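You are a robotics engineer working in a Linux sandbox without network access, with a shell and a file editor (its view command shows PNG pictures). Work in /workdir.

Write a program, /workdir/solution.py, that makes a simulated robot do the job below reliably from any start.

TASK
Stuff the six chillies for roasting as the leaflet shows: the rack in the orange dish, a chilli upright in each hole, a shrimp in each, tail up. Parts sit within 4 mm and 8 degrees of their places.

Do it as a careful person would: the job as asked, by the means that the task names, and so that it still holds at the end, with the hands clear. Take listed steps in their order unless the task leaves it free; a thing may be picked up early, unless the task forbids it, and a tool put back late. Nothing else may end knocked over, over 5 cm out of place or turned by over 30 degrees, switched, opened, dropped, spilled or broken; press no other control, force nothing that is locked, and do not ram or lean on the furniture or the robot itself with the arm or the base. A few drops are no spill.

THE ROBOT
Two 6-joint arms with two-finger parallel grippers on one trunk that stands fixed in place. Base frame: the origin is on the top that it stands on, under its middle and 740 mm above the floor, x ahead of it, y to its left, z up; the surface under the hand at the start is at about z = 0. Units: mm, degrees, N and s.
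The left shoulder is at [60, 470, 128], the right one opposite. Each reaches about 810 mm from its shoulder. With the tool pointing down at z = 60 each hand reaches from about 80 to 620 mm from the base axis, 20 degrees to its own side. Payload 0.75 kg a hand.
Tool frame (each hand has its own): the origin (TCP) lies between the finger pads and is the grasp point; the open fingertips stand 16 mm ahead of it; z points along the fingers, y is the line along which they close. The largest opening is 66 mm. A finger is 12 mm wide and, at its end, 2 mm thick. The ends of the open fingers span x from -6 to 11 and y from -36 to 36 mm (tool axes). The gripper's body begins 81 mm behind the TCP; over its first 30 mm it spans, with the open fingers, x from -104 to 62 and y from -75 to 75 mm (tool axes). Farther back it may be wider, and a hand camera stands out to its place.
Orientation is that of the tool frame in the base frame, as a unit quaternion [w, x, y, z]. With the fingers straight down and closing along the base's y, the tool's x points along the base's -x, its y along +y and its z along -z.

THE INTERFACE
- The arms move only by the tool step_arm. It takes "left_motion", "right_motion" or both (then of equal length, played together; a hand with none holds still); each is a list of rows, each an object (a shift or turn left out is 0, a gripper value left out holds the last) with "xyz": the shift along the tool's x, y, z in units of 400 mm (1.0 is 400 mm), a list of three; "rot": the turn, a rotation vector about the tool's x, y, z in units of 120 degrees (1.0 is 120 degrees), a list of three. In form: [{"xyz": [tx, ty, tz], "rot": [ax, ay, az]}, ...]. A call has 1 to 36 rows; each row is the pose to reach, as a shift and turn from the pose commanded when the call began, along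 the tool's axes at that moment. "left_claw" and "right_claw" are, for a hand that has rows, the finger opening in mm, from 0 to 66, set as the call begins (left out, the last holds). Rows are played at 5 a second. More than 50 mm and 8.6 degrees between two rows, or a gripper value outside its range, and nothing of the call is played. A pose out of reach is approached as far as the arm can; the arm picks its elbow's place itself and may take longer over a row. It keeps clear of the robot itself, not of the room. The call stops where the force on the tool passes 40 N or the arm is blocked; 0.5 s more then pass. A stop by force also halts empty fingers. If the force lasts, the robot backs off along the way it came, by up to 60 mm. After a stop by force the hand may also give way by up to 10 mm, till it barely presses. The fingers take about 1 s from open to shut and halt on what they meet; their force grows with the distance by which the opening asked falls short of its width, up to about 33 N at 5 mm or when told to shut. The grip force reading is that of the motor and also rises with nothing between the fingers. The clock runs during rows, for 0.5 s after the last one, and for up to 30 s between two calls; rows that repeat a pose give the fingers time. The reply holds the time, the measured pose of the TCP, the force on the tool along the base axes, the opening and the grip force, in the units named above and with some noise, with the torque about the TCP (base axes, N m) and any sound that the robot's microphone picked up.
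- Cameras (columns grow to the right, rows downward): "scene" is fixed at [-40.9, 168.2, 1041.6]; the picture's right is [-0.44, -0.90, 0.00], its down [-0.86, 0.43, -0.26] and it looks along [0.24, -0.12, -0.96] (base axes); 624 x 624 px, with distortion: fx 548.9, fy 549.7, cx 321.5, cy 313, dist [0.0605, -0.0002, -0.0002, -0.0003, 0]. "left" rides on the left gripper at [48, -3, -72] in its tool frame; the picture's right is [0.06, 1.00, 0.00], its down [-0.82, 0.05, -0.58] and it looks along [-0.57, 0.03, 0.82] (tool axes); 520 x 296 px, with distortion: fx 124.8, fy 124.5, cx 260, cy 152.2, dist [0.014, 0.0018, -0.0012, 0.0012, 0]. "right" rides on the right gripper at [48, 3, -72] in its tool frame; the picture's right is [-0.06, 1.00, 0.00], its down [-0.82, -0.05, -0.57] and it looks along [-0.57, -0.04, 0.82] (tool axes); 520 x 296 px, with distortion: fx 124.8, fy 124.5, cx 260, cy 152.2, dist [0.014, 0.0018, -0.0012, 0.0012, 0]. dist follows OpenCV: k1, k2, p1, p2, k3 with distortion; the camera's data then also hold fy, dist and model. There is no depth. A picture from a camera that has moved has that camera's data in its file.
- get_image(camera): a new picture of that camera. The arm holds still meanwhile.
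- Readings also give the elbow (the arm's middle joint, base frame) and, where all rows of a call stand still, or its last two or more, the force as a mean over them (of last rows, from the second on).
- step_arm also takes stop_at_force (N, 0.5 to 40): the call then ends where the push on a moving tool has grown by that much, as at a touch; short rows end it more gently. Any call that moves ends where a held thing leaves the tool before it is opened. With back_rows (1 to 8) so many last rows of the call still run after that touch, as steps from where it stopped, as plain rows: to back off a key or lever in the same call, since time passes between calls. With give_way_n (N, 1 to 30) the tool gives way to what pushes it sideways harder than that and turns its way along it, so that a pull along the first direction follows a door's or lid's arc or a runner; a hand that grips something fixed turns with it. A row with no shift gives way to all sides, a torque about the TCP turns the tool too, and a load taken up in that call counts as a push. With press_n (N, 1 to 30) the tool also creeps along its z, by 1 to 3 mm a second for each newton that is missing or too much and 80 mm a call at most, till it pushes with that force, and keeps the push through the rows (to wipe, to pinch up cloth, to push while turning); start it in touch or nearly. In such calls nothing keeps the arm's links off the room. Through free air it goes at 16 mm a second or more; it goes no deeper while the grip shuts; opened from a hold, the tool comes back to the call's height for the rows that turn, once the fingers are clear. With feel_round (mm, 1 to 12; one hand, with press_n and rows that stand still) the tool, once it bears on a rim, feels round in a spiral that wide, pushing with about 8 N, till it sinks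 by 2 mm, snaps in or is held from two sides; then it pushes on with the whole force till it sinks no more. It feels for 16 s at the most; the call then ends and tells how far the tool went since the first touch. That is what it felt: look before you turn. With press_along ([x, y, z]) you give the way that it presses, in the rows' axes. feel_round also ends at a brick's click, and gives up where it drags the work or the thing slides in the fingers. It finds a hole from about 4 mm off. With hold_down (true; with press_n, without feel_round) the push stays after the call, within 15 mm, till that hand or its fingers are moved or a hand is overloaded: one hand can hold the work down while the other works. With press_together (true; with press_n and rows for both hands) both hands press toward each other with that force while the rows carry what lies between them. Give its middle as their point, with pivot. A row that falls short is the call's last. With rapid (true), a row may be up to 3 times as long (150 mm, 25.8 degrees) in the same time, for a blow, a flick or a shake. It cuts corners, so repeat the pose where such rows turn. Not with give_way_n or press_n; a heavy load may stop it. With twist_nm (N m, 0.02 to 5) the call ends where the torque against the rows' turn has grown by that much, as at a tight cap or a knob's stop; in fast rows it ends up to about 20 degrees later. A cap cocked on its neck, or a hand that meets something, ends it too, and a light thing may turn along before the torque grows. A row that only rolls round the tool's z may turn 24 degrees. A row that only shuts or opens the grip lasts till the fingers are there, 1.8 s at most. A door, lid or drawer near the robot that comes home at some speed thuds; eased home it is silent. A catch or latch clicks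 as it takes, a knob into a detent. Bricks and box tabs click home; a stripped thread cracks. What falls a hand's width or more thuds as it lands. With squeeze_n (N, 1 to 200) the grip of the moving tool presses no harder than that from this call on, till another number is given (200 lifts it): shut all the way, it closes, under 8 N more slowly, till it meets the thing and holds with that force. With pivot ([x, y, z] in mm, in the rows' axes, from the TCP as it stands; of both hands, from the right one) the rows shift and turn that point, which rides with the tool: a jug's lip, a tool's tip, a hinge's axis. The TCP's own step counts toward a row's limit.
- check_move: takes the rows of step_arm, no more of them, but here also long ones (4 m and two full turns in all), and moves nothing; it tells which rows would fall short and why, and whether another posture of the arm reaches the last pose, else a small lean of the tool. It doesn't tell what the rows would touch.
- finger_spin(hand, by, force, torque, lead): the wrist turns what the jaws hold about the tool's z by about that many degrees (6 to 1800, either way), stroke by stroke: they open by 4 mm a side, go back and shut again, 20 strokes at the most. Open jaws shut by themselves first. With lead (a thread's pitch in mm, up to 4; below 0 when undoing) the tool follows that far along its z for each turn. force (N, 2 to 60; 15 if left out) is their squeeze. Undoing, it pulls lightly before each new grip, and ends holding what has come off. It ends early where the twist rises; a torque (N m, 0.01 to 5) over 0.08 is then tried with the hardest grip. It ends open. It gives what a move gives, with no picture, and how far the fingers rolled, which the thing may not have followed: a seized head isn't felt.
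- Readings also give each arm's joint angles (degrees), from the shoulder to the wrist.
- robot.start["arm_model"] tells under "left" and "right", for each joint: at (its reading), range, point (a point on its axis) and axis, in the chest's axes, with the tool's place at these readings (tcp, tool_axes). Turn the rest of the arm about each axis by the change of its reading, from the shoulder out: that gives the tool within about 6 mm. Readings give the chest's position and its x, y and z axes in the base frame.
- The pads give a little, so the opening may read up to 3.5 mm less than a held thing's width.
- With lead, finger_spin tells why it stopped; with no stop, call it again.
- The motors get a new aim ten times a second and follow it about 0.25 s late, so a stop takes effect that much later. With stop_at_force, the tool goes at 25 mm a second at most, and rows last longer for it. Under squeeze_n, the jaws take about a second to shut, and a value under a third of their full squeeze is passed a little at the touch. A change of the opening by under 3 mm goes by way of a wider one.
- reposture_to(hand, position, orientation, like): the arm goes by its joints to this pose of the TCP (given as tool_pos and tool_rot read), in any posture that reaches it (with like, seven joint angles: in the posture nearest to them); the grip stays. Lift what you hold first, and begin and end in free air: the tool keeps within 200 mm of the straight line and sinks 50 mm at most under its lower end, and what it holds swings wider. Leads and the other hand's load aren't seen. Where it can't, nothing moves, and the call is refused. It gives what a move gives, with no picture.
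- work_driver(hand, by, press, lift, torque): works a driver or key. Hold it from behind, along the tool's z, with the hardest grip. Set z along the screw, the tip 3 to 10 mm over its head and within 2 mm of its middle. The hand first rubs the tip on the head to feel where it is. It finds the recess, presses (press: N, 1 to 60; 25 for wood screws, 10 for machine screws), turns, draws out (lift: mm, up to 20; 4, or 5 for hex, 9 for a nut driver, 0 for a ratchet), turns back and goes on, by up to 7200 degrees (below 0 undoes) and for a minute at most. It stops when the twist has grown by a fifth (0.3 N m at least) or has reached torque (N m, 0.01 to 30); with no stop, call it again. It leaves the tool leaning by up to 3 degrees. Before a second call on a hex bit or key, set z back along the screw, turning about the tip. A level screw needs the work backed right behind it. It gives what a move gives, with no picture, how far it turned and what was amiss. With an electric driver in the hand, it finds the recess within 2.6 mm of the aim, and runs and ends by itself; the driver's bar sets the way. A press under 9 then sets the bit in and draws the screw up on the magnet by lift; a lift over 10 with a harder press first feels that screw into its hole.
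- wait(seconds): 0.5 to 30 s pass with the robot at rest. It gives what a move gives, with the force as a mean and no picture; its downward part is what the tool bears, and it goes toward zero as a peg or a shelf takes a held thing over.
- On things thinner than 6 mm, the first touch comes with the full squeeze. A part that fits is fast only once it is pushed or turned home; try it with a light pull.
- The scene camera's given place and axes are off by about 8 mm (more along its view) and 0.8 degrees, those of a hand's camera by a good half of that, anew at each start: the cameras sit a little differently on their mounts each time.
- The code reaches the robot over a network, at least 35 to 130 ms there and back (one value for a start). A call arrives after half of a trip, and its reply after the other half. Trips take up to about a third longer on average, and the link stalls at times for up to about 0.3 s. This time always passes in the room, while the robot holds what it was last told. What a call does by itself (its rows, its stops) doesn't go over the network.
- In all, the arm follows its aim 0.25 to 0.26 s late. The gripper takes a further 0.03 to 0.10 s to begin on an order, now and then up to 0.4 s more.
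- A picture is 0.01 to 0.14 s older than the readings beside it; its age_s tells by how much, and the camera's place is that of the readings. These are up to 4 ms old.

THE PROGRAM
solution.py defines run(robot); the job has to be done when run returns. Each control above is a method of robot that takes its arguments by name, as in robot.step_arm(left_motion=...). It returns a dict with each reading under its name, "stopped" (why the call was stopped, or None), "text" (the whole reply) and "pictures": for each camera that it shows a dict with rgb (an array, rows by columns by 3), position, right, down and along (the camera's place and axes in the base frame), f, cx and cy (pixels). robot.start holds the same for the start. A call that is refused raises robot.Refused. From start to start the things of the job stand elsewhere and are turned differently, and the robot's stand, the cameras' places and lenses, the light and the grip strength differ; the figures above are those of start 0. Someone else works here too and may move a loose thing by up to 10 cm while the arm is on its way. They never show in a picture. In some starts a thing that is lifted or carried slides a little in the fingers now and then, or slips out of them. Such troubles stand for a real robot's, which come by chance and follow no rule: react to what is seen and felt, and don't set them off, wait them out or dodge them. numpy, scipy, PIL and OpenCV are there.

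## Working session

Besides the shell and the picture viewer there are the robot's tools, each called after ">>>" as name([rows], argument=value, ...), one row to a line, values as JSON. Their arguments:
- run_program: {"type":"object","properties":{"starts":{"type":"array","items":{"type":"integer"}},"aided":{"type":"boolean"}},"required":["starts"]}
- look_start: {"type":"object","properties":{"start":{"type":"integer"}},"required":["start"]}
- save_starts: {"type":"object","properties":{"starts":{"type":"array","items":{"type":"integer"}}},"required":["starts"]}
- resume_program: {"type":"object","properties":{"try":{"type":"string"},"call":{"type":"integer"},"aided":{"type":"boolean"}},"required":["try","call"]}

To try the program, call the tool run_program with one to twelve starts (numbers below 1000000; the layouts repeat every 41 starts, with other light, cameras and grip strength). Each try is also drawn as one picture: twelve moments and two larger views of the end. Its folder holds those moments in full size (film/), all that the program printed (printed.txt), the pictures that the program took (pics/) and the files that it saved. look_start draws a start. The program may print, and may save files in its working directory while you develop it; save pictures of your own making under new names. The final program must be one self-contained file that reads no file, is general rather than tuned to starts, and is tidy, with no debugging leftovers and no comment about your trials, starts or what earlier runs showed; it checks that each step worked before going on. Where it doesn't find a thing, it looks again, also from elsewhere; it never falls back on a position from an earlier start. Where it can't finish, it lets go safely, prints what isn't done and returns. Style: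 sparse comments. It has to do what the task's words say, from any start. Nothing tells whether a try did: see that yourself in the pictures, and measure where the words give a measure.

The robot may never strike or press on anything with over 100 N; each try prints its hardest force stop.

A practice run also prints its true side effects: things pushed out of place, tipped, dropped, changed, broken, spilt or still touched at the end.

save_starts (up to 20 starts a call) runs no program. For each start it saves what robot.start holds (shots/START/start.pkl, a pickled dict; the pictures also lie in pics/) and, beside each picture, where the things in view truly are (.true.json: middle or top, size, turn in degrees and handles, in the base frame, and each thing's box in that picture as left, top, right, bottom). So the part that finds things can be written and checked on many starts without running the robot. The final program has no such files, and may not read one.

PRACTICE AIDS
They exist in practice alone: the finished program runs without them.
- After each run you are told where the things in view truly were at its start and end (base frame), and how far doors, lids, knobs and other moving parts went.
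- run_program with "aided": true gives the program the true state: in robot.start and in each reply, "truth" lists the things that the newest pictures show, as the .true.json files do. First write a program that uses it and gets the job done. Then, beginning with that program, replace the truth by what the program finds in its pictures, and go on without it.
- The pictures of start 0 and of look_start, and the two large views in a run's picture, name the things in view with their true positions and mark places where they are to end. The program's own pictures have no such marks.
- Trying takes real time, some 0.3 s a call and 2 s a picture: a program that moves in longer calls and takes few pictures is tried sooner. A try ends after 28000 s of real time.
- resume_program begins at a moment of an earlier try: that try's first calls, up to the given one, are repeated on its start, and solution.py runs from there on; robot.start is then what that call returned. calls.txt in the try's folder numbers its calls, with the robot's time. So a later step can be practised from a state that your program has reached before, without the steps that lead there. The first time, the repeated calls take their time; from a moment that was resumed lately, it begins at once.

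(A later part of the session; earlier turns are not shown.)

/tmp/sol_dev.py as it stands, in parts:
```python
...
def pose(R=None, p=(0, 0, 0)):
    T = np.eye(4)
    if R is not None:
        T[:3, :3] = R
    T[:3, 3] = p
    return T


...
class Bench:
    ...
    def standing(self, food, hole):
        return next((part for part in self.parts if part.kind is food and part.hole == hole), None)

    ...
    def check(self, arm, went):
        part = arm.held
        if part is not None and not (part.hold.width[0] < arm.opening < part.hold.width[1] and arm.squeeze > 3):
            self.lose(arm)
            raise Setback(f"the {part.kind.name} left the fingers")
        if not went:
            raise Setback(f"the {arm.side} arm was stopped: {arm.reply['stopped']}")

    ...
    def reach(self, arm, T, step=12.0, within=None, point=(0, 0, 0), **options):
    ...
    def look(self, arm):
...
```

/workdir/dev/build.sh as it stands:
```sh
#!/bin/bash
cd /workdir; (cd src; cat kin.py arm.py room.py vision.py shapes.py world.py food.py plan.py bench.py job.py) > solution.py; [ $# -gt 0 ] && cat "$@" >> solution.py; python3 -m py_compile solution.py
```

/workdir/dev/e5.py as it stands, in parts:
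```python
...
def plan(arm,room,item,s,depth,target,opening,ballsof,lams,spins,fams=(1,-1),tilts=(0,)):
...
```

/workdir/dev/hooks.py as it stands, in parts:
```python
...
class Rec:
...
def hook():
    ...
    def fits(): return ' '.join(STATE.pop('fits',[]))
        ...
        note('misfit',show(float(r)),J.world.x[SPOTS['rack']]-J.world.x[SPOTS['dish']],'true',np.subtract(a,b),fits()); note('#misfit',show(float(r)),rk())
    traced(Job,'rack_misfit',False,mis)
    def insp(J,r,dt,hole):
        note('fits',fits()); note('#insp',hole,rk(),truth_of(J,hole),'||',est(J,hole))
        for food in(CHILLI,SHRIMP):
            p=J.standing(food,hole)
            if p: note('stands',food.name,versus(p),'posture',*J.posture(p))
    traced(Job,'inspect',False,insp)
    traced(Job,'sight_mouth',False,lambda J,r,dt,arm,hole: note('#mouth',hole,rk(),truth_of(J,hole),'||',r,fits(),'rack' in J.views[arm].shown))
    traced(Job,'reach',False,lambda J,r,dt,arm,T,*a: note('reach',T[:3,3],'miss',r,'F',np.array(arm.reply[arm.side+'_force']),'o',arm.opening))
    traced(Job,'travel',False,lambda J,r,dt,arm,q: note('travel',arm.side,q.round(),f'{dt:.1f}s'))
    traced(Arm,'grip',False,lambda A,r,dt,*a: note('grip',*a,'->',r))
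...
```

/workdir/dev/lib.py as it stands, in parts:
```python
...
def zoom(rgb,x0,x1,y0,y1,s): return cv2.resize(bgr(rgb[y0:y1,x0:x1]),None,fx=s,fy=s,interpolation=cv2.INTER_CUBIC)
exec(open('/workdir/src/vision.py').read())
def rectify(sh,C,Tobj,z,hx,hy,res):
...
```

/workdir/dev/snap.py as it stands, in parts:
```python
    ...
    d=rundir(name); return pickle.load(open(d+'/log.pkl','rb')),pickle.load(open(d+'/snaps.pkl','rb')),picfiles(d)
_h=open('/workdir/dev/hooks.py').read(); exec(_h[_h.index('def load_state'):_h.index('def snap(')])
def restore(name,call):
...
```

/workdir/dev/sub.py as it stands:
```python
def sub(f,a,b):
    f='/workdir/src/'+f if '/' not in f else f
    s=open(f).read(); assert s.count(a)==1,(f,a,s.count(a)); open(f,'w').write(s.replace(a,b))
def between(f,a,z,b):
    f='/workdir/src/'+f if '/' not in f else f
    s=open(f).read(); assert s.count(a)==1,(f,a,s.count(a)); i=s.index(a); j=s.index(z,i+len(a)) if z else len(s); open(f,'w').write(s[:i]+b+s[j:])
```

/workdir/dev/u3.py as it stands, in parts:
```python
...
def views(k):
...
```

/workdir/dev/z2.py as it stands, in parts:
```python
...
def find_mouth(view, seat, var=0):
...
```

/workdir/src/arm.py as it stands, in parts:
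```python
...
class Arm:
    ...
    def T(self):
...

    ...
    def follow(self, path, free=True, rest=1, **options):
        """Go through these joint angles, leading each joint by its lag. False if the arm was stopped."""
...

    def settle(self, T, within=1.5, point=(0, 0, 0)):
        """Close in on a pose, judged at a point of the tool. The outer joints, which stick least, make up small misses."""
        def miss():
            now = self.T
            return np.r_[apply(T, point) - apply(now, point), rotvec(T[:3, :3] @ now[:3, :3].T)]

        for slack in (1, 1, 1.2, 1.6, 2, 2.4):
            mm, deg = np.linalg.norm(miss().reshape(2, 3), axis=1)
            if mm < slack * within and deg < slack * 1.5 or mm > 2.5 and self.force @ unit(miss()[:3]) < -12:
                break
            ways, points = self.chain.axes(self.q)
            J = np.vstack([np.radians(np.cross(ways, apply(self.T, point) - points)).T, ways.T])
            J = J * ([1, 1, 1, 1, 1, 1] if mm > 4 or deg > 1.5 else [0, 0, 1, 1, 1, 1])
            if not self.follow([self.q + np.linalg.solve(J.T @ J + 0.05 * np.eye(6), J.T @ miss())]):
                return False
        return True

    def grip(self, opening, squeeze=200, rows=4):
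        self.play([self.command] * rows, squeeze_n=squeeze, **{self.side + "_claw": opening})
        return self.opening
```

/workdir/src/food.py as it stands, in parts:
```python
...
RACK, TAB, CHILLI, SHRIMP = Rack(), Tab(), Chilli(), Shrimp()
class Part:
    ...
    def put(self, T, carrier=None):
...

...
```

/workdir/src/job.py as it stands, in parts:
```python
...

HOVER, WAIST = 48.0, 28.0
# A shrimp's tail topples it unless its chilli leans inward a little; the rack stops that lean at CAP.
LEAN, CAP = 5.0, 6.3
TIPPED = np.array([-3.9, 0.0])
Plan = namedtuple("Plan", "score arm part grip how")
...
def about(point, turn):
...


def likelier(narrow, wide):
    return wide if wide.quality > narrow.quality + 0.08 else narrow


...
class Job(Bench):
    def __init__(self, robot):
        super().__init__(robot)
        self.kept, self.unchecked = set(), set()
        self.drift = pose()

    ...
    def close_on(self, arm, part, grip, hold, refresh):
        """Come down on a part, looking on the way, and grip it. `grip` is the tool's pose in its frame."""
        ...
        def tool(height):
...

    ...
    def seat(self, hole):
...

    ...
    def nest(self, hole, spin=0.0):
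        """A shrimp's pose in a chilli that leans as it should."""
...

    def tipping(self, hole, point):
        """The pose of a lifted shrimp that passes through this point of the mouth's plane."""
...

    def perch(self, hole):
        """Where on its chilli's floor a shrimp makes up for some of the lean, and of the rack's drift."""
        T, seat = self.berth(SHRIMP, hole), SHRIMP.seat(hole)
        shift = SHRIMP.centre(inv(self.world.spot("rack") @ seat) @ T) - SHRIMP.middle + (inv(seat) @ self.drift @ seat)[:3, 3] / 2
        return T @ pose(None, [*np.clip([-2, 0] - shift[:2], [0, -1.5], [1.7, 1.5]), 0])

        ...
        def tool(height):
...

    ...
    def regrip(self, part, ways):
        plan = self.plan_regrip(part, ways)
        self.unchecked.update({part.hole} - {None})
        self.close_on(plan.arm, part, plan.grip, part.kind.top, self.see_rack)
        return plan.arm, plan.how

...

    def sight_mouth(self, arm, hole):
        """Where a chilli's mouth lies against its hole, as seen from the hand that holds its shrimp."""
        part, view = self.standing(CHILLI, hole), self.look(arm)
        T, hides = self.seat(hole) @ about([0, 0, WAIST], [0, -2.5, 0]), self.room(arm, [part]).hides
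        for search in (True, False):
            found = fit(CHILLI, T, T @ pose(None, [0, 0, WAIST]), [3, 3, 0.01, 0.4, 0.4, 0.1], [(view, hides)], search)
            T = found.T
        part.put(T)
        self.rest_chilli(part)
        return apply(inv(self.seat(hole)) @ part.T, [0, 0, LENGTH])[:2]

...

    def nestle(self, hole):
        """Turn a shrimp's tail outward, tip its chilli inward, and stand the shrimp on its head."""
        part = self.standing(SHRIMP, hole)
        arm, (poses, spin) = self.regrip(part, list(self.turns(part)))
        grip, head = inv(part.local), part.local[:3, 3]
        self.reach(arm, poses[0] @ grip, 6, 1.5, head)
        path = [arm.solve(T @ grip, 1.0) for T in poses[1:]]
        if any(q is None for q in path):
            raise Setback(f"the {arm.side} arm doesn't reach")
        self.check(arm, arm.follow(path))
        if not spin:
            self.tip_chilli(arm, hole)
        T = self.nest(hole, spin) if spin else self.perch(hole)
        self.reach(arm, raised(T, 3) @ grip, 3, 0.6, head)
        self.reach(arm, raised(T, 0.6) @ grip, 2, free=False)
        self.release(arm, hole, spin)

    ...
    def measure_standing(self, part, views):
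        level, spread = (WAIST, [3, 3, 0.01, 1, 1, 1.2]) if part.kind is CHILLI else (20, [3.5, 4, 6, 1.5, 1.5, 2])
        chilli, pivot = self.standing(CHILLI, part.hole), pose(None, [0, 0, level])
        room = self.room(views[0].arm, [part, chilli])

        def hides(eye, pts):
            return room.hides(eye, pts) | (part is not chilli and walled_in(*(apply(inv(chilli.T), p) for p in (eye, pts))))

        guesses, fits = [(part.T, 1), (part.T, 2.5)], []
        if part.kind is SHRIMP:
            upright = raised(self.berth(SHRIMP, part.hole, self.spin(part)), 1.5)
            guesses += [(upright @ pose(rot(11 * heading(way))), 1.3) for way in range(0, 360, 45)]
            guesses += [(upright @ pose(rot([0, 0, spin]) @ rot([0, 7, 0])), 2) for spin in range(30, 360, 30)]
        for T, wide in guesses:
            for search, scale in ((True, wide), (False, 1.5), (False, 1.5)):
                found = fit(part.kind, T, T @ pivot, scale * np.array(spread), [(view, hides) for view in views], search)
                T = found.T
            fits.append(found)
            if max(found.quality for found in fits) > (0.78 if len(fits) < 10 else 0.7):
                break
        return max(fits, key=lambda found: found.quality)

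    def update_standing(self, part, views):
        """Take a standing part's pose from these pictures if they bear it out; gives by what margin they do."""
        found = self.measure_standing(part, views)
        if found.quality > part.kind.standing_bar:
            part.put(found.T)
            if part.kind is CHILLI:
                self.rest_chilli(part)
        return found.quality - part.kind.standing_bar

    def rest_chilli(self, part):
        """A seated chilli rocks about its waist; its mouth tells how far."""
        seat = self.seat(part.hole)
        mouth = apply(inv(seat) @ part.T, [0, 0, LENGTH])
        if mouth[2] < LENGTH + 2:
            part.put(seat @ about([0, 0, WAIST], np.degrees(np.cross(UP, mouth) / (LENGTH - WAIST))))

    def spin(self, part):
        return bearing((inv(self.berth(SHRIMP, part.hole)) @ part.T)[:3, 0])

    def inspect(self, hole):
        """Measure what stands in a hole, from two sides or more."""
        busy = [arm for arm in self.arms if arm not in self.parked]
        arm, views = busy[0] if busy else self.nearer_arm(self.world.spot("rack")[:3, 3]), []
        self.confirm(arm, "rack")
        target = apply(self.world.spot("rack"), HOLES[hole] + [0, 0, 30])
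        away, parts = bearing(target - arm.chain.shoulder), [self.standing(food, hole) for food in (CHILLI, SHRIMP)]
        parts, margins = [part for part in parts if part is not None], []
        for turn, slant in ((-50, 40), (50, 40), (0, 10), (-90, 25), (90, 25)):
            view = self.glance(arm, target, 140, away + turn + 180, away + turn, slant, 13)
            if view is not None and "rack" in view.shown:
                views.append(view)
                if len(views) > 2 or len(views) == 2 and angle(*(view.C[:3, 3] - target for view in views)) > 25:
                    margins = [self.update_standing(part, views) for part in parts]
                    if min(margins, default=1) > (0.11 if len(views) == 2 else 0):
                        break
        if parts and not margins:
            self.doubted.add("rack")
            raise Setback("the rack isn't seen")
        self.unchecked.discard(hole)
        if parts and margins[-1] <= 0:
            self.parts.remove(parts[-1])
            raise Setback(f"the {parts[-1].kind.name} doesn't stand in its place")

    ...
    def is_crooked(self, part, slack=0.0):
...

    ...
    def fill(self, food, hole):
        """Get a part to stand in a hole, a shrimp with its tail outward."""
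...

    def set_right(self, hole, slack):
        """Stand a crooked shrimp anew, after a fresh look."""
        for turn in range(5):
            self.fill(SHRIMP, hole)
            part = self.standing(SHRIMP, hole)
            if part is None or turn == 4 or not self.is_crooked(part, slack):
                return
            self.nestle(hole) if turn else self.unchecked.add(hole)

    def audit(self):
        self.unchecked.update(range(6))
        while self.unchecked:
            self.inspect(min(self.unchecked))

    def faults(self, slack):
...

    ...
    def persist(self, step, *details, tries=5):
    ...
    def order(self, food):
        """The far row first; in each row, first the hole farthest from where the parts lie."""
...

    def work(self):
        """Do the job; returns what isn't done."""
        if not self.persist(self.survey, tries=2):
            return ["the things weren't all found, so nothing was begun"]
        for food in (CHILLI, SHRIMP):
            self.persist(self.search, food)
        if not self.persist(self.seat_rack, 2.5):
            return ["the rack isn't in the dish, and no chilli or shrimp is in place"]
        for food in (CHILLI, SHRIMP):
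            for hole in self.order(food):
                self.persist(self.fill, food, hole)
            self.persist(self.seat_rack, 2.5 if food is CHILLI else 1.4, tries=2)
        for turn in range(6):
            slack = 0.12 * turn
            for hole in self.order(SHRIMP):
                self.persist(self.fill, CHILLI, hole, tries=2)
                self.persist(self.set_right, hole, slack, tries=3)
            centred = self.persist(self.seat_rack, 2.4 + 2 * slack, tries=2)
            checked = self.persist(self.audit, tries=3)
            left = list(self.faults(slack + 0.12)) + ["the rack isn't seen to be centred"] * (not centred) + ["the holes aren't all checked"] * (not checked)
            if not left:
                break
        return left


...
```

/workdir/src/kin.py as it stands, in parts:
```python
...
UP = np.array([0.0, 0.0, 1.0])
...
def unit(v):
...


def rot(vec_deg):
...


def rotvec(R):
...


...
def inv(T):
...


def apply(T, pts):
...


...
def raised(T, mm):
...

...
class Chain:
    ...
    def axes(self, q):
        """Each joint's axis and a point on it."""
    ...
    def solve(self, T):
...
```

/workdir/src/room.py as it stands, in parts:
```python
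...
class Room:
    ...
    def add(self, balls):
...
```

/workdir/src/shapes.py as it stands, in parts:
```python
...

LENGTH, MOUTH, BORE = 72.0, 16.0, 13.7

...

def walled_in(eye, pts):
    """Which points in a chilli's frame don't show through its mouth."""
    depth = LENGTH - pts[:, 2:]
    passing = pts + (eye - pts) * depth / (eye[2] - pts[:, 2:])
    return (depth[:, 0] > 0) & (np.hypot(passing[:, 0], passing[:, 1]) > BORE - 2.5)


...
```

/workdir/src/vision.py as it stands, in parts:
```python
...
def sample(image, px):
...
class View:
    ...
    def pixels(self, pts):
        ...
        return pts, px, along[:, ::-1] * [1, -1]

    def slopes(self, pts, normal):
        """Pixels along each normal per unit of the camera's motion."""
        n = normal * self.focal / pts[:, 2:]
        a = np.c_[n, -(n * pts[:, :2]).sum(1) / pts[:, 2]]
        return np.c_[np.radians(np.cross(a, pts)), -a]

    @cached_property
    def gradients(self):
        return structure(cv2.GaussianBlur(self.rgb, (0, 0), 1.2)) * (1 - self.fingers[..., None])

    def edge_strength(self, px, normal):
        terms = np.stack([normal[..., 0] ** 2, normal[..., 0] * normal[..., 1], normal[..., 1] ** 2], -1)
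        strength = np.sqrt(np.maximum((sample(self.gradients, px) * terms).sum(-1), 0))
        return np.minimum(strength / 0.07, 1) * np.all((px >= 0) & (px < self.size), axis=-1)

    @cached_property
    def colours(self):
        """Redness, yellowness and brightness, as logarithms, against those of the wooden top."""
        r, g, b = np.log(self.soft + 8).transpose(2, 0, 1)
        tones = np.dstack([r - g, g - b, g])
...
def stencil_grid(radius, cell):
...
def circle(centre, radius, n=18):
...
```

View /workdir/start0/pics/000_scene.png

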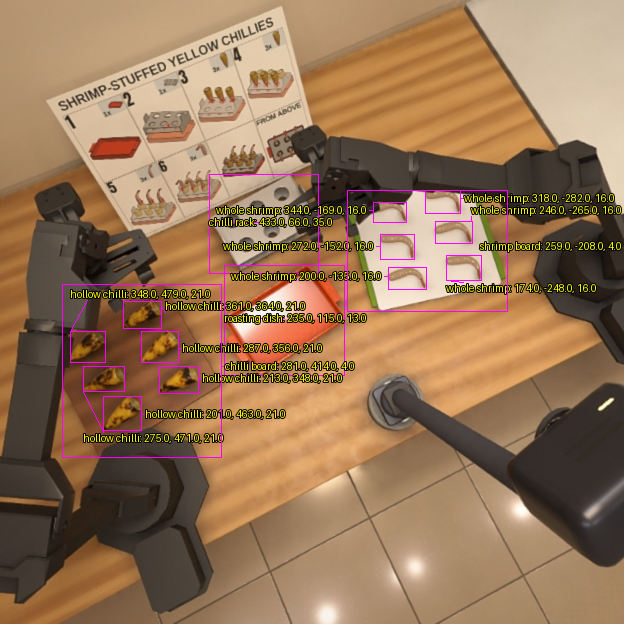

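```bash
cd /workdir; cp -r src /tmp/src_before_031; cat > /tmp/ed1.py <<'EOF'
exec(open('/workdir/dev/sub.py').read())
between('arm.py','    def settle(self','    def grip(self','''    def adjust(self, move, point, first_joint, weights=1.0, **options):
        """Shift a point of the tool and turn the tool a little, by the joints from this one on."""
        ways, points = self.chain.axes(self.q)
        J = np.vstack([np.radians(np.cross(ways, apply(self.T, point) - points)).T, ways.T]) * (np.arange(6) >= first_joint)
        weighted = J.T * weights
        return self.follow([self.q + np.linalg.solve(weighted @ J + 0.05 * np.eye(6), weighted @ move)], **options)

    def creep(self, shift, point):
        """A small level shift by the wrist, which sticks least."""
        return self.adjust(np.r_[shift, 0, 0, 0], point, 3, [1, 1, 0, 0.2, 0.2, 1], free=False)

    def settle(self, T, within=1.5, point=(0, 0, 0)):
        """Close in on a pose, judged at a point of the tool."""
        for slack in (1, 1.1, 1.3, 1.6, 2):
            miss = np.r_[apply(T, point) - apply(self.T, point), rotvec(T[:3, :3] @ self.T[:3, :3].T)]
            mm, deg = np.linalg.norm(miss.reshape(2, 3), axis=1)
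            rough = abs(miss[2]) > slack * max(within, 1.3) or deg > slack * 1.5
            if not rough and np.linalg.norm(miss[:2]) < slack * within or mm > 2.5 and self.force @ unit(miss[:3]) < -12:
                break
            coarse = mm > 4 or deg > 1.5
            if not (self.adjust(miss, point, 0 if coarse else 2) if rough or coarse else self.creep(miss[:3], point)):
                return False
        return True

''')
sub('vision.py','''    @cached_property
    def redness(self):''','''    @cached_property
    def lemon(self):
        return self.soft @ np.float32([-0.5, 1.5, -1])

    @cached_property
    def redness(self):''')
sub('shapes.py','LENGTH, MOUTH, BORE = 72.0, 16.0, 13.7','LENGTH, WAIST, MOUTH, BORE = 72.0, 28.0, 16.0, 13.7')
sub('job.py','HOVER, WAIST = 48.0, 28.0','HOVER = 48.0')
sub('shapes.py','''def walled_in(''','''def find_mouth(view, seat):
    """Where a seated chilli's mouth lies in its seat's frame, by the bright ring of the cut; None if there is no such ring."""
    x, y = stencil_grid(8, 0.25)
    mouths, ways = np.c_[x.ravel(), y.ravel()], circle([0, 0, 0], 1, 40)[:, 0, :2]

    def ring(radius):
        z = LENGTH - mouths @ ways.T * radius / (LENGTH - WAIST)
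        return sample(view.lemon, view.pixels(apply(seat, np.dstack([mouths[:, None] + radius * ways, z]))))

    inner, middle, outer = (ring((BORE + MOUTH) / 2 + mm) for mm in (-2.45, 0, 2.45))
    score = np.sqrt(np.maximum(middle - inner, 0) * np.maximum(middle - outer, 0)).mean(axis=1)
    return np.average(mouths, 0, np.maximum(score - 0.9 * score.max(), 0)) if score.max() > 2 else None


def walled_in(''')
between('job.py','    def sight_mouth(self','    def nestle(self','''    def lean_chilli(self, hole, mouth):
        """A seated chilli rocks about its waist; its mouth tells how far."""
        turn = np.degrees(np.cross(UP, [*mouth, 0]) / (LENGTH - WAIST))
        self.standing(CHILLI, hole).put(self.seat(hole) @ about([0, 0, WAIST], turn))

    def sight_mouth(self, arm, hole):
        mouth = find_mouth(self.look(arm), self.seat(hole))
        if mouth is not None:
            self.lean_chilli(hole, mouth)
        return mouth

    def tip_chilli(self, arm, hole):
        """Push a chilli's mouth inward with its shrimp's back, in small steps: a push past CAP would slide the rack."""
        local, back = arm.held.local, apply(arm.held.local, [0, 0, 33])
        mouth = self.sight_mouth(arm, hole)
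        if mouth is not None and is_tipped(mouth):
            return
        way = np.array([-1.0, 0]) if mouth is None else unit(TIPPED - mouth - [1, 0])
        self.reach(arm, self.tipping(hole, TIPPED + (PLAY - 2.2) * way) @ inv(local), 2, free=False)
        gone = 0.0
        while gone < 5:
            mouth = self.sight_mouth(arm, hole)
            if mouth is None or is_tipped(mouth):
                return
            way = unit(TIPPED - mouth - [1, 0])
            aside = TIPPED + PLAY * way - apply(inv(self.seat(hole)) @ arm.T, back)[:2]
            step = np.clip(0.5 * way @ (TIPPED - mouth), 0.5, 1.2)
            shift = step * way + np.clip(0.5 * (aside - way * (way @ aside)), -1, 1)
            self.check(arm, arm.creep(self.seat(hole)[:3, :2] @ shift, back))
            gone += max(step, 0.7)

''')
between('job.py','    def rest_chilli(self','    def spin(self','')
sub('job.py','''            if part.kind is CHILLI:
                self.rest_chilli(part)
''','''            mouth = apply(inv(self.seat(part.hole)) @ part.T, [0, 0, LENGTH])
            if part.kind is CHILLI and mouth[2] < LENGTH + 2:
                self.lean_chilli(part.hole, mouth[:2])
''')
sub('job.py','TIPPED = np.array([-3.9, 0.0])','TIPPED, PLAY = np.array([-4.2, 0.0]), 5.4')
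sub('job.py','''def likelier(''','''def is_tipped(mouth):
    return mouth[0] < -3.6 and abs(mouth[1]) < 2.2


def likelier(''')
sub('job.py','''        self.reach(arm, raised(T, 3) @ grip, 3, 0.6, head)
        self.reach(arm, raised(T, 0.6) @ grip, 2, free=False)
''','''        self.reach(arm, raised(T, 3) @ grip, 3, 1.3, head)
        self.reach(arm, raised(T, 0.6) @ grip, 2, 1.0, head, free=False)
''')
sub('job.py','''        if not spin:
            self.tip_chilli(arm, hole)
''','''        if not spin:
            self.reach(arm, raised(self.nest(hole), 5) @ grip, 3, 1.5, head)
            self.tip_chilli(arm, hole)
''')
sub('job.py','np.clip([-2, 0] - shift[:2], [0, -1.5], [1.7, 1.5])','np.clip([-1.6, 0] - shift[:2], [0, -1.5], [2.0, 1.5])')
sub('job.py','''        self.close_on(plan.arm, part, plan.grip, part.kind.top, self.see_rack)
''','''        grip = plan.grip
        if part.hole is not None:
            # Closing on a leaning part rights it; an error toward its lean would push the rack.
            lean = (inv(part.T @ grip) @ self.seat(part.hole))[1, 3] + (inv(part.T @ grip) @ self.seat(part.hole))[1, 2] * (part.T @ grip)[2, 3]
        self.close_on(plan.arm, part, grip, part.kind.top, self.see_rack)
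''')
EOF
python3 /tmp/ed1.py; grep -n "def top_grips" -A14 src/plan.py; grep -n "def pad" -A4 src/*.py; sed -n 1,60p src/kin.py
```

```text
22:def top_grips(hold):
23-    """Leans and poses of the tool, in a standing part's frame."""
24-    return [(lean, tool_at(tool_axes(head, lean), hold.frame[:3, 3], hold.depth)) for head in (0, 180) for lean in hold.leans]
25-
26-
27-def backed(T, mm):
28-    return shifted(T, -mm * T[:3, 2])
29-
30-
31-def clearance(arm, room, q, balls):
32-    return room.gaps(arm_balls(arm, q, balls)).min()
33-
34-
35-def strain(q):
36-    """Zero in easy postures, growing toward a straight wrist, a straight elbow and the joints' ends."""
src/plan.py:5:def pad(depth):
src/plan.py-6-    """The middle of the finger pads, this far from their tips, in the tool's frame."""
src/plan.py-7-    return np.array([4.4 - 0.085 * depth, 0, 16 - depth])
src/plan.py-8-
src/plan.py-9-
from collections import namedtuple
from contextlib import suppress
from copy import copy
from dataclasses import dataclass
from functools import cached_property, partial
from itertools import chain, product

import cv2
import numpy as np
from scipy import ndimage
from scipy.spatial.distance import cdist
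from scipy.spatial.transform import Rotation

UP = np.array([0.0, 0.0, 1.0])


# ---------------------------------------------------------------- geometry

def unit(v):
    v = np.asarray(v, float)
    return v / np.linalg.norm(v, axis=-1, keepdims=True)


def rot(vec_deg):
    return cv2.Rodrigues(np.radians(np.asarray(vec_deg, float)))[0]


def rotvec(R):
    return Rotation.from_matrix(R).as_rotvec(degrees=True)


def pose(R=None, p=(0, 0, 0)):
    T = np.eye(4)
    if R is not None:
        T[:3, :3] = R
    T[:3, 3] = p
    return T


def inv(T):
    return pose(T[:3, :3].T, -T[:3, :3].T @ T[:3, 3])


def apply(T, pts):
    return np.asarray(pts, float) @ T[:3, :3].T + T[:3, 3]


def shifted(T, d):
    return pose(T[:3, :3], T[:3, 3] + d)


def raised(T, mm):
    return shifted(T, mm * UP)


def heading(deg):
    return np.array([np.cos(np.radians(deg)), np.sin(np.radians(deg)), 0.0])


def bearing(v):
```

```bash
cd /workdir; cat > /tmp/ed2.py <<'EOF'
exec(open('/workdir/dev/sub.py').read())
between('job.py','        grip = plan.grip\n','        return plan.arm, plan.how','''        if part.kind is SHRIMP:
            # The fingers aim to right a leaning shrimp a little: an error toward its lean would push the rack.
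            aside = apply(inv(part.T) @ self.seat(part.hole), [0, 0, 85])[1]
            part.put(part.T @ pose(rot([np.clip(-0.4 * aside, -3.5, 3.5), 0, 0])))
        self.close_on(plan.arm, part, plan.grip, part.kind.top, self.see_rack)
''')
between('job.py','    def set_right(self','    def audit(self','''    def set_right(self, hole, slack):
        """Get a shrimp to stand straight; it is stood anew only after a fresh look."""
        for tries_left in (4, 3, 2, 1, 0):
            self.fill(SHRIMP, hole)
            part = self.standing(SHRIMP, hole)
            if part is None or not tries_left or not self.is_crooked(part, slack):
                return
            self.nestle(hole) if self.inspected == hole else self.unchecked.add(hole)

''')
sub('job.py','self.kept, self.unchecked = set(), set()','self.kept, self.unchecked, self.inspected = set(), set(), None')
sub('job.py','''        self.unchecked.discard(hole)
        if parts and margins[-1]''','''        self.unchecked.discard(hole)
        self.inspected = hole
        if parts and margins[-1]''')
between('job.py','        for food in (CHILLI, SHRIMP):\n            for hole in self.order(food):','            centred = self.persist','''        for hole in self.order(CHILLI):
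            self.persist(self.fill, CHILLI, hole)
        self.persist(self.seat_rack, 1.4, tries=2)
        for turn in range(7):
            slack = 0.1 * turn
            for hole in self.order(SHRIMP):
                self.persist(self.fill, CHILLI, hole, tries=2)
                self.persist(self.set_right, hole, slack)
''')
sub('job.py','self.persist(self.seat_rack, 2.4 + 2 * slack, tries=2)','self.persist(self.seat_rack, 2.6 + slack, tries=2)')
sub('job.py','list(self.faults(slack + 0.12))','list(self.faults(slack + 0.1))')
sub('/workdir/dev/hooks.py',"'||',r,fits(),'rack' in J.views[arm].shown))","'||',r,'back',apply(inv(J.seat(hole))@arm.held.T,[0,0,33]),'cam%+d'%np.sign(apply(inv(J.seat(hole)),J.views[arm].C[:3,3])[0]),'rack' in J.views[arm].shown))")
EOF
python3 /tmp/ed2.py; dev/build.sh dev/hooks.py
```

```text
(no output)
```

>>> run_program(starts=[4,10], aided=true)

```text
start 4: the program ran to its end; ended at 1852 s after 1100 calls; force stops 0; side effects: none; picture: runs/031_start4/film.png
truly, at the start (base frame, mm): roasting dish middle [262.0, 23.0, 13.0], turned -102.0 degrees; chilli rack middle [429.0, 18.0, 35.0], turned -88.0 degrees; hollow chilli middle [207.0, 366.0, 21.0], turned -129.0 degrees; whole shrimp middle [253.0, -266.0, 16.0], turned -163.0 degrees; hollow chilli middle [243.0, 255.0, 21.0], turned -143.0 degrees; whole shrimp middle [271.0, -380.0, 16.0], turned -177.0 degrees; hollow chilli middle [277.0, 388.0, 21.0], turned -146.0 degrees; whole shrimp middle [327.0, -255.0, 16.0], turned 180.0 degrees; hollow chilli middle [313.0, 278.0, 21.0], turned -132.0 degrees; whole shrimp middle [344.0, -369.0, 16.0], turned -166.0 degrees; hollow chilli middle [347.0, 411.0, 21.0], turned -130.0 degrees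; whole shrimp middle [400.0, -244.0, 16.0], turned -164.0 degrees; hollow chilli middle [383.0, 301.0, 21.0], turned -141.0 degrees; whole shrimp middle [417.0, -358.0, 16.0], turned -175.0 degrees; shrimp board middle [335.0, -312.0, 4.0], turned -81.0 degrees; chilli board middle [295.0, 333.0, 4.0], turned -72.0 degrees
truly, at the end (base frame, mm): roasting dish middle [262.0, 23.0, 13.0], turned -102.0 degrees; chilli rack middle [262.0, 24.0, 39.0], turned -101.0 degrees; hollow chilli middle [281.0, -38.0, 40.0], turned -64.0 degrees; whole shrimp middle [314.0, 15.0, 68.0], turned -11.0 degrees; hollow chilli middle [246.0, 85.0, 40.0], turned -30.0 degrees; whole shrimp middle [326.0, 70.0, 68.0], turned -12.0 degrees; hollow chilli middle [292.0, 18.0, 40.0], turned -29.0 degrees; whole shrimp middle [230.0, 87.0, 72.0], turned 169.0 degrees; hollow chilli middle [221.0, -26.0, 40.0], turned -60.0 degrees; whole shrimp middle [304.0, -40.0, 68.0], turned -9.0 degrees; hollow chilli middle [234.0, 30.0, 40.0], turned -31.0 degrees; whole shrimp middle [200.0, -20.0, 68.0], turned 168.0 degrees; hollow chilli middle [304.0, 73.0, 40.0], turned -102.0 degrees; whole shrimp middle [218.0, 35.0, 72.0], turned 168.0 degrees; shrimp board middle [331.0, -312.0, 4.0], turned -81.0 degrees; chilli board middle [295.0, 333.0, 4.0], turned -72.0 degrees
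miss, point, 0 if coarse else 2) if rough or coarse else self.creep(miss[:3], point)):
                                                                                 ~~~~~~~~~~^^^^^^^^^^^^^^^^^
  File "solution.py", line 328, in creep
    return self.adjust(np.r_[shift, 0, 0, 0], point, 3, [1, 1, 0, 0.2, 0.2, 1], free=False)
           ~~~~~~~~~~~^^^^^^^^^^^^^^^^^^^^^^^^^^^^^^^^^^^^^^^^^^^^^^^^^^^^^^^^^^^^^^^^^^^^^
  File "solution.py", line 324, in adjust
    return self.follow([self.q + np.linalg.solve(weighted @ J + 0.05 * np.eye(6), weighted @ move)], **options)
           ~~~~~~~~~~~^^^^^^^^^^^^^^^^^^^^^^^^^^^^^^^^^^^^^^^^^^^^^^^^^^^^^^^^^^^^^^^^^^^^^^^^^^^^^^^^^^^^^^^^^
  File "solution.py", line 295, in follow
    if not self.play(poses[i:i + 36], **options):
           ~~~~~~~~~^^^^^^^^^^^^^^^^^^^^^^^^^^^^
  File "solution.py", line 274, in play
    self.take(self.robot.step_arm(**{self.side + "_motion": rows}, **options))
              ~~~~~~~~~~~~~~~~~~~^^^^^^^^^^^^^^^^^^^^^^^^^^^^^^^^^^^^^^^^^^^^
  File "solution.py", line 2386, in f
    if len(LOG)>LIMIT: raise RuntimeError('call limit')
                       ^^^^^^^^^^^^^^^^^^^^^^^^^^^^^^^^
RuntimeError: call limit

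calls 1101 t 1852.2

start 10: the program ran to its end; ended at 1854 s after 1100 calls; force stops 0; side effects: none; picture: runs/031_start10/film.png
truly, at the start (base frame, mm): roasting dish middle [178.0, -76.0, 13.0], turned -98.0 degrees; chilli rack middle [390.0, -95.0, 35.0], turned -94.0 degrees; hollow chilli middle [156.0, 263.0, 21.0], turned -134.0 degrees; whole shrimp middle [212.0, -384.0, 16.0], turned -150.0 degrees; hollow chilli middle [183.0, 150.0, 21.0], turned -148.0 degrees; whole shrimp middle [256.0, -491.0, 16.0], turned -164.0 degrees; hollow chilli middle [227.0, 280.0, 21.0], turned -151.0 degrees; whole shrimp middle [281.0, -356.0, 16.0], turned -167.0 degrees; hollow chilli middle [255.0, 167.0, 21.0], turned -137.0 degrees; whole shrimp middle [324.0, -464.0, 16.0], turned -153.0 degrees; hollow chilli middle [299.0, 298.0, 21.0], turned -135.0 degrees; whole shrimp middle [349.0, -328.0, 16.0], turned -151.0 degrees; hollow chilli middle [327.0, 185.0, 21.0], turned -146.0 degrees; whole shrimp middle [393.0, -436.0, 16.0], turned -162.0 degrees; shrimp board middle [303.0, -410.0, 4.0], turned -68.0 degrees; chilli board middle [241.0, 224.0, 4.0], turned -76.0 degrees
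truly, at the end (base frame, mm): roasting dish middle [178.0, -76.0, 13.0], turned -98.0 degrees; chilli rack middle [180.0, -75.0, 39.0], turned -97.0 degrees; hollow chilli middle [150.0, -71.0, 40.0], turned -64.0 degrees; whole shrimp middle [223.0, -76.0, 72.0], turned 2.0 degrees; hollow chilli middle [159.0, -15.0, 40.0], turned -133.0 degrees; whole shrimp middle [240.0, -24.0, 68.0], turned -7.0 degrees; hollow chilli middle [201.0, -135.0, 40.0], turned -133.0 degrees; whole shrimp middle [216.0, -136.0, 72.0], turned -7.0 degrees; hollow chilli middle [208.0, -78.0, 40.0], turned -131.0 degrees; whole shrimp middle [144.0, -13.0, 72.0], turned 173.0 degrees; hollow chilli middle [145.0, -128.0, 40.0], turned -97.0 degrees; whole shrimp middle [128.0, -69.0, 67.0], turned 174.0 degrees; hollow chilli middle [218.0, -22.0, 40.0], turned -98.0 degrees; whole shrimp middle [129.0, -124.0, 72.0], turned 173.0 degrees; shrimp board middle [312.0, -405.0, 4.0], turned -68.0 degrees; chilli board middle [241.0, 224.0, 4.0], turned -76.0 degrees
Setback: the rack left the fingers.
^^^^^^^^^^^^^^^^^^^^^^^^^^^^^
  File "solution.py", line 2413, in g
    try: r=f(self,*a,**k)
           ~^^^^^^^^^^^^^
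  File "solution.py", line 2107, in regrip
    self.close_on(plan.arm, part, plan.grip, part.kind.top, self.see_rack)
    ~~~~~~~~~~~~~^^^^^^^^^^^^^^^^^^^^^^^^^^^^^^^^^^^^^^^^^^^^^^^^^^^^^^^^^
  File "solution.py", line 2413, in g
    try: r=f(self,*a,**k)
           ~^^^^^^^^^^^^^
  File "solution.py", line 1713, in close_on
    arm.grip(hold.opening, rows=2)
    ~~~~~~~~^^^^^^^^^^^^^^^^^^^^^^
  File "solution.py", line 2413, in g
    try: r=f(self,*a,**k)
           ~^^^^^^^^^^^^^
  File "solution.py", line 344, in grip
    self.play([self.command] * rows, squeeze_n=squeeze, **{self.side + "_claw": opening})
    ~~~~~~~~~^^^^^^^^^^^^^^^^^^^^^^^^^^^^^^^^^^^^^^^^^^^^^^^^^^^^^^^^^^^^^^^^^^^^^^^^^^^^
  File "solution.py", line 274, in play
    self.take(self.robot.step_arm(**{self.side + "_motion": rows}, **options))
              ~~~~~~~~~~~~~~~~~~~^^^^^^^^^^^^^^^^^^^^^^^^^^^^^^^^^^^^^^^^^^^^
  File "solution.py", line 2386, in f
    if len(LOG)>LIMIT: raise RuntimeError('call limit')
                       ^^^^^^^^^^^^^^^^^^^^^^^^^^^^^^^^
RuntimeError: call limit

calls 1101 t 1854.1
```

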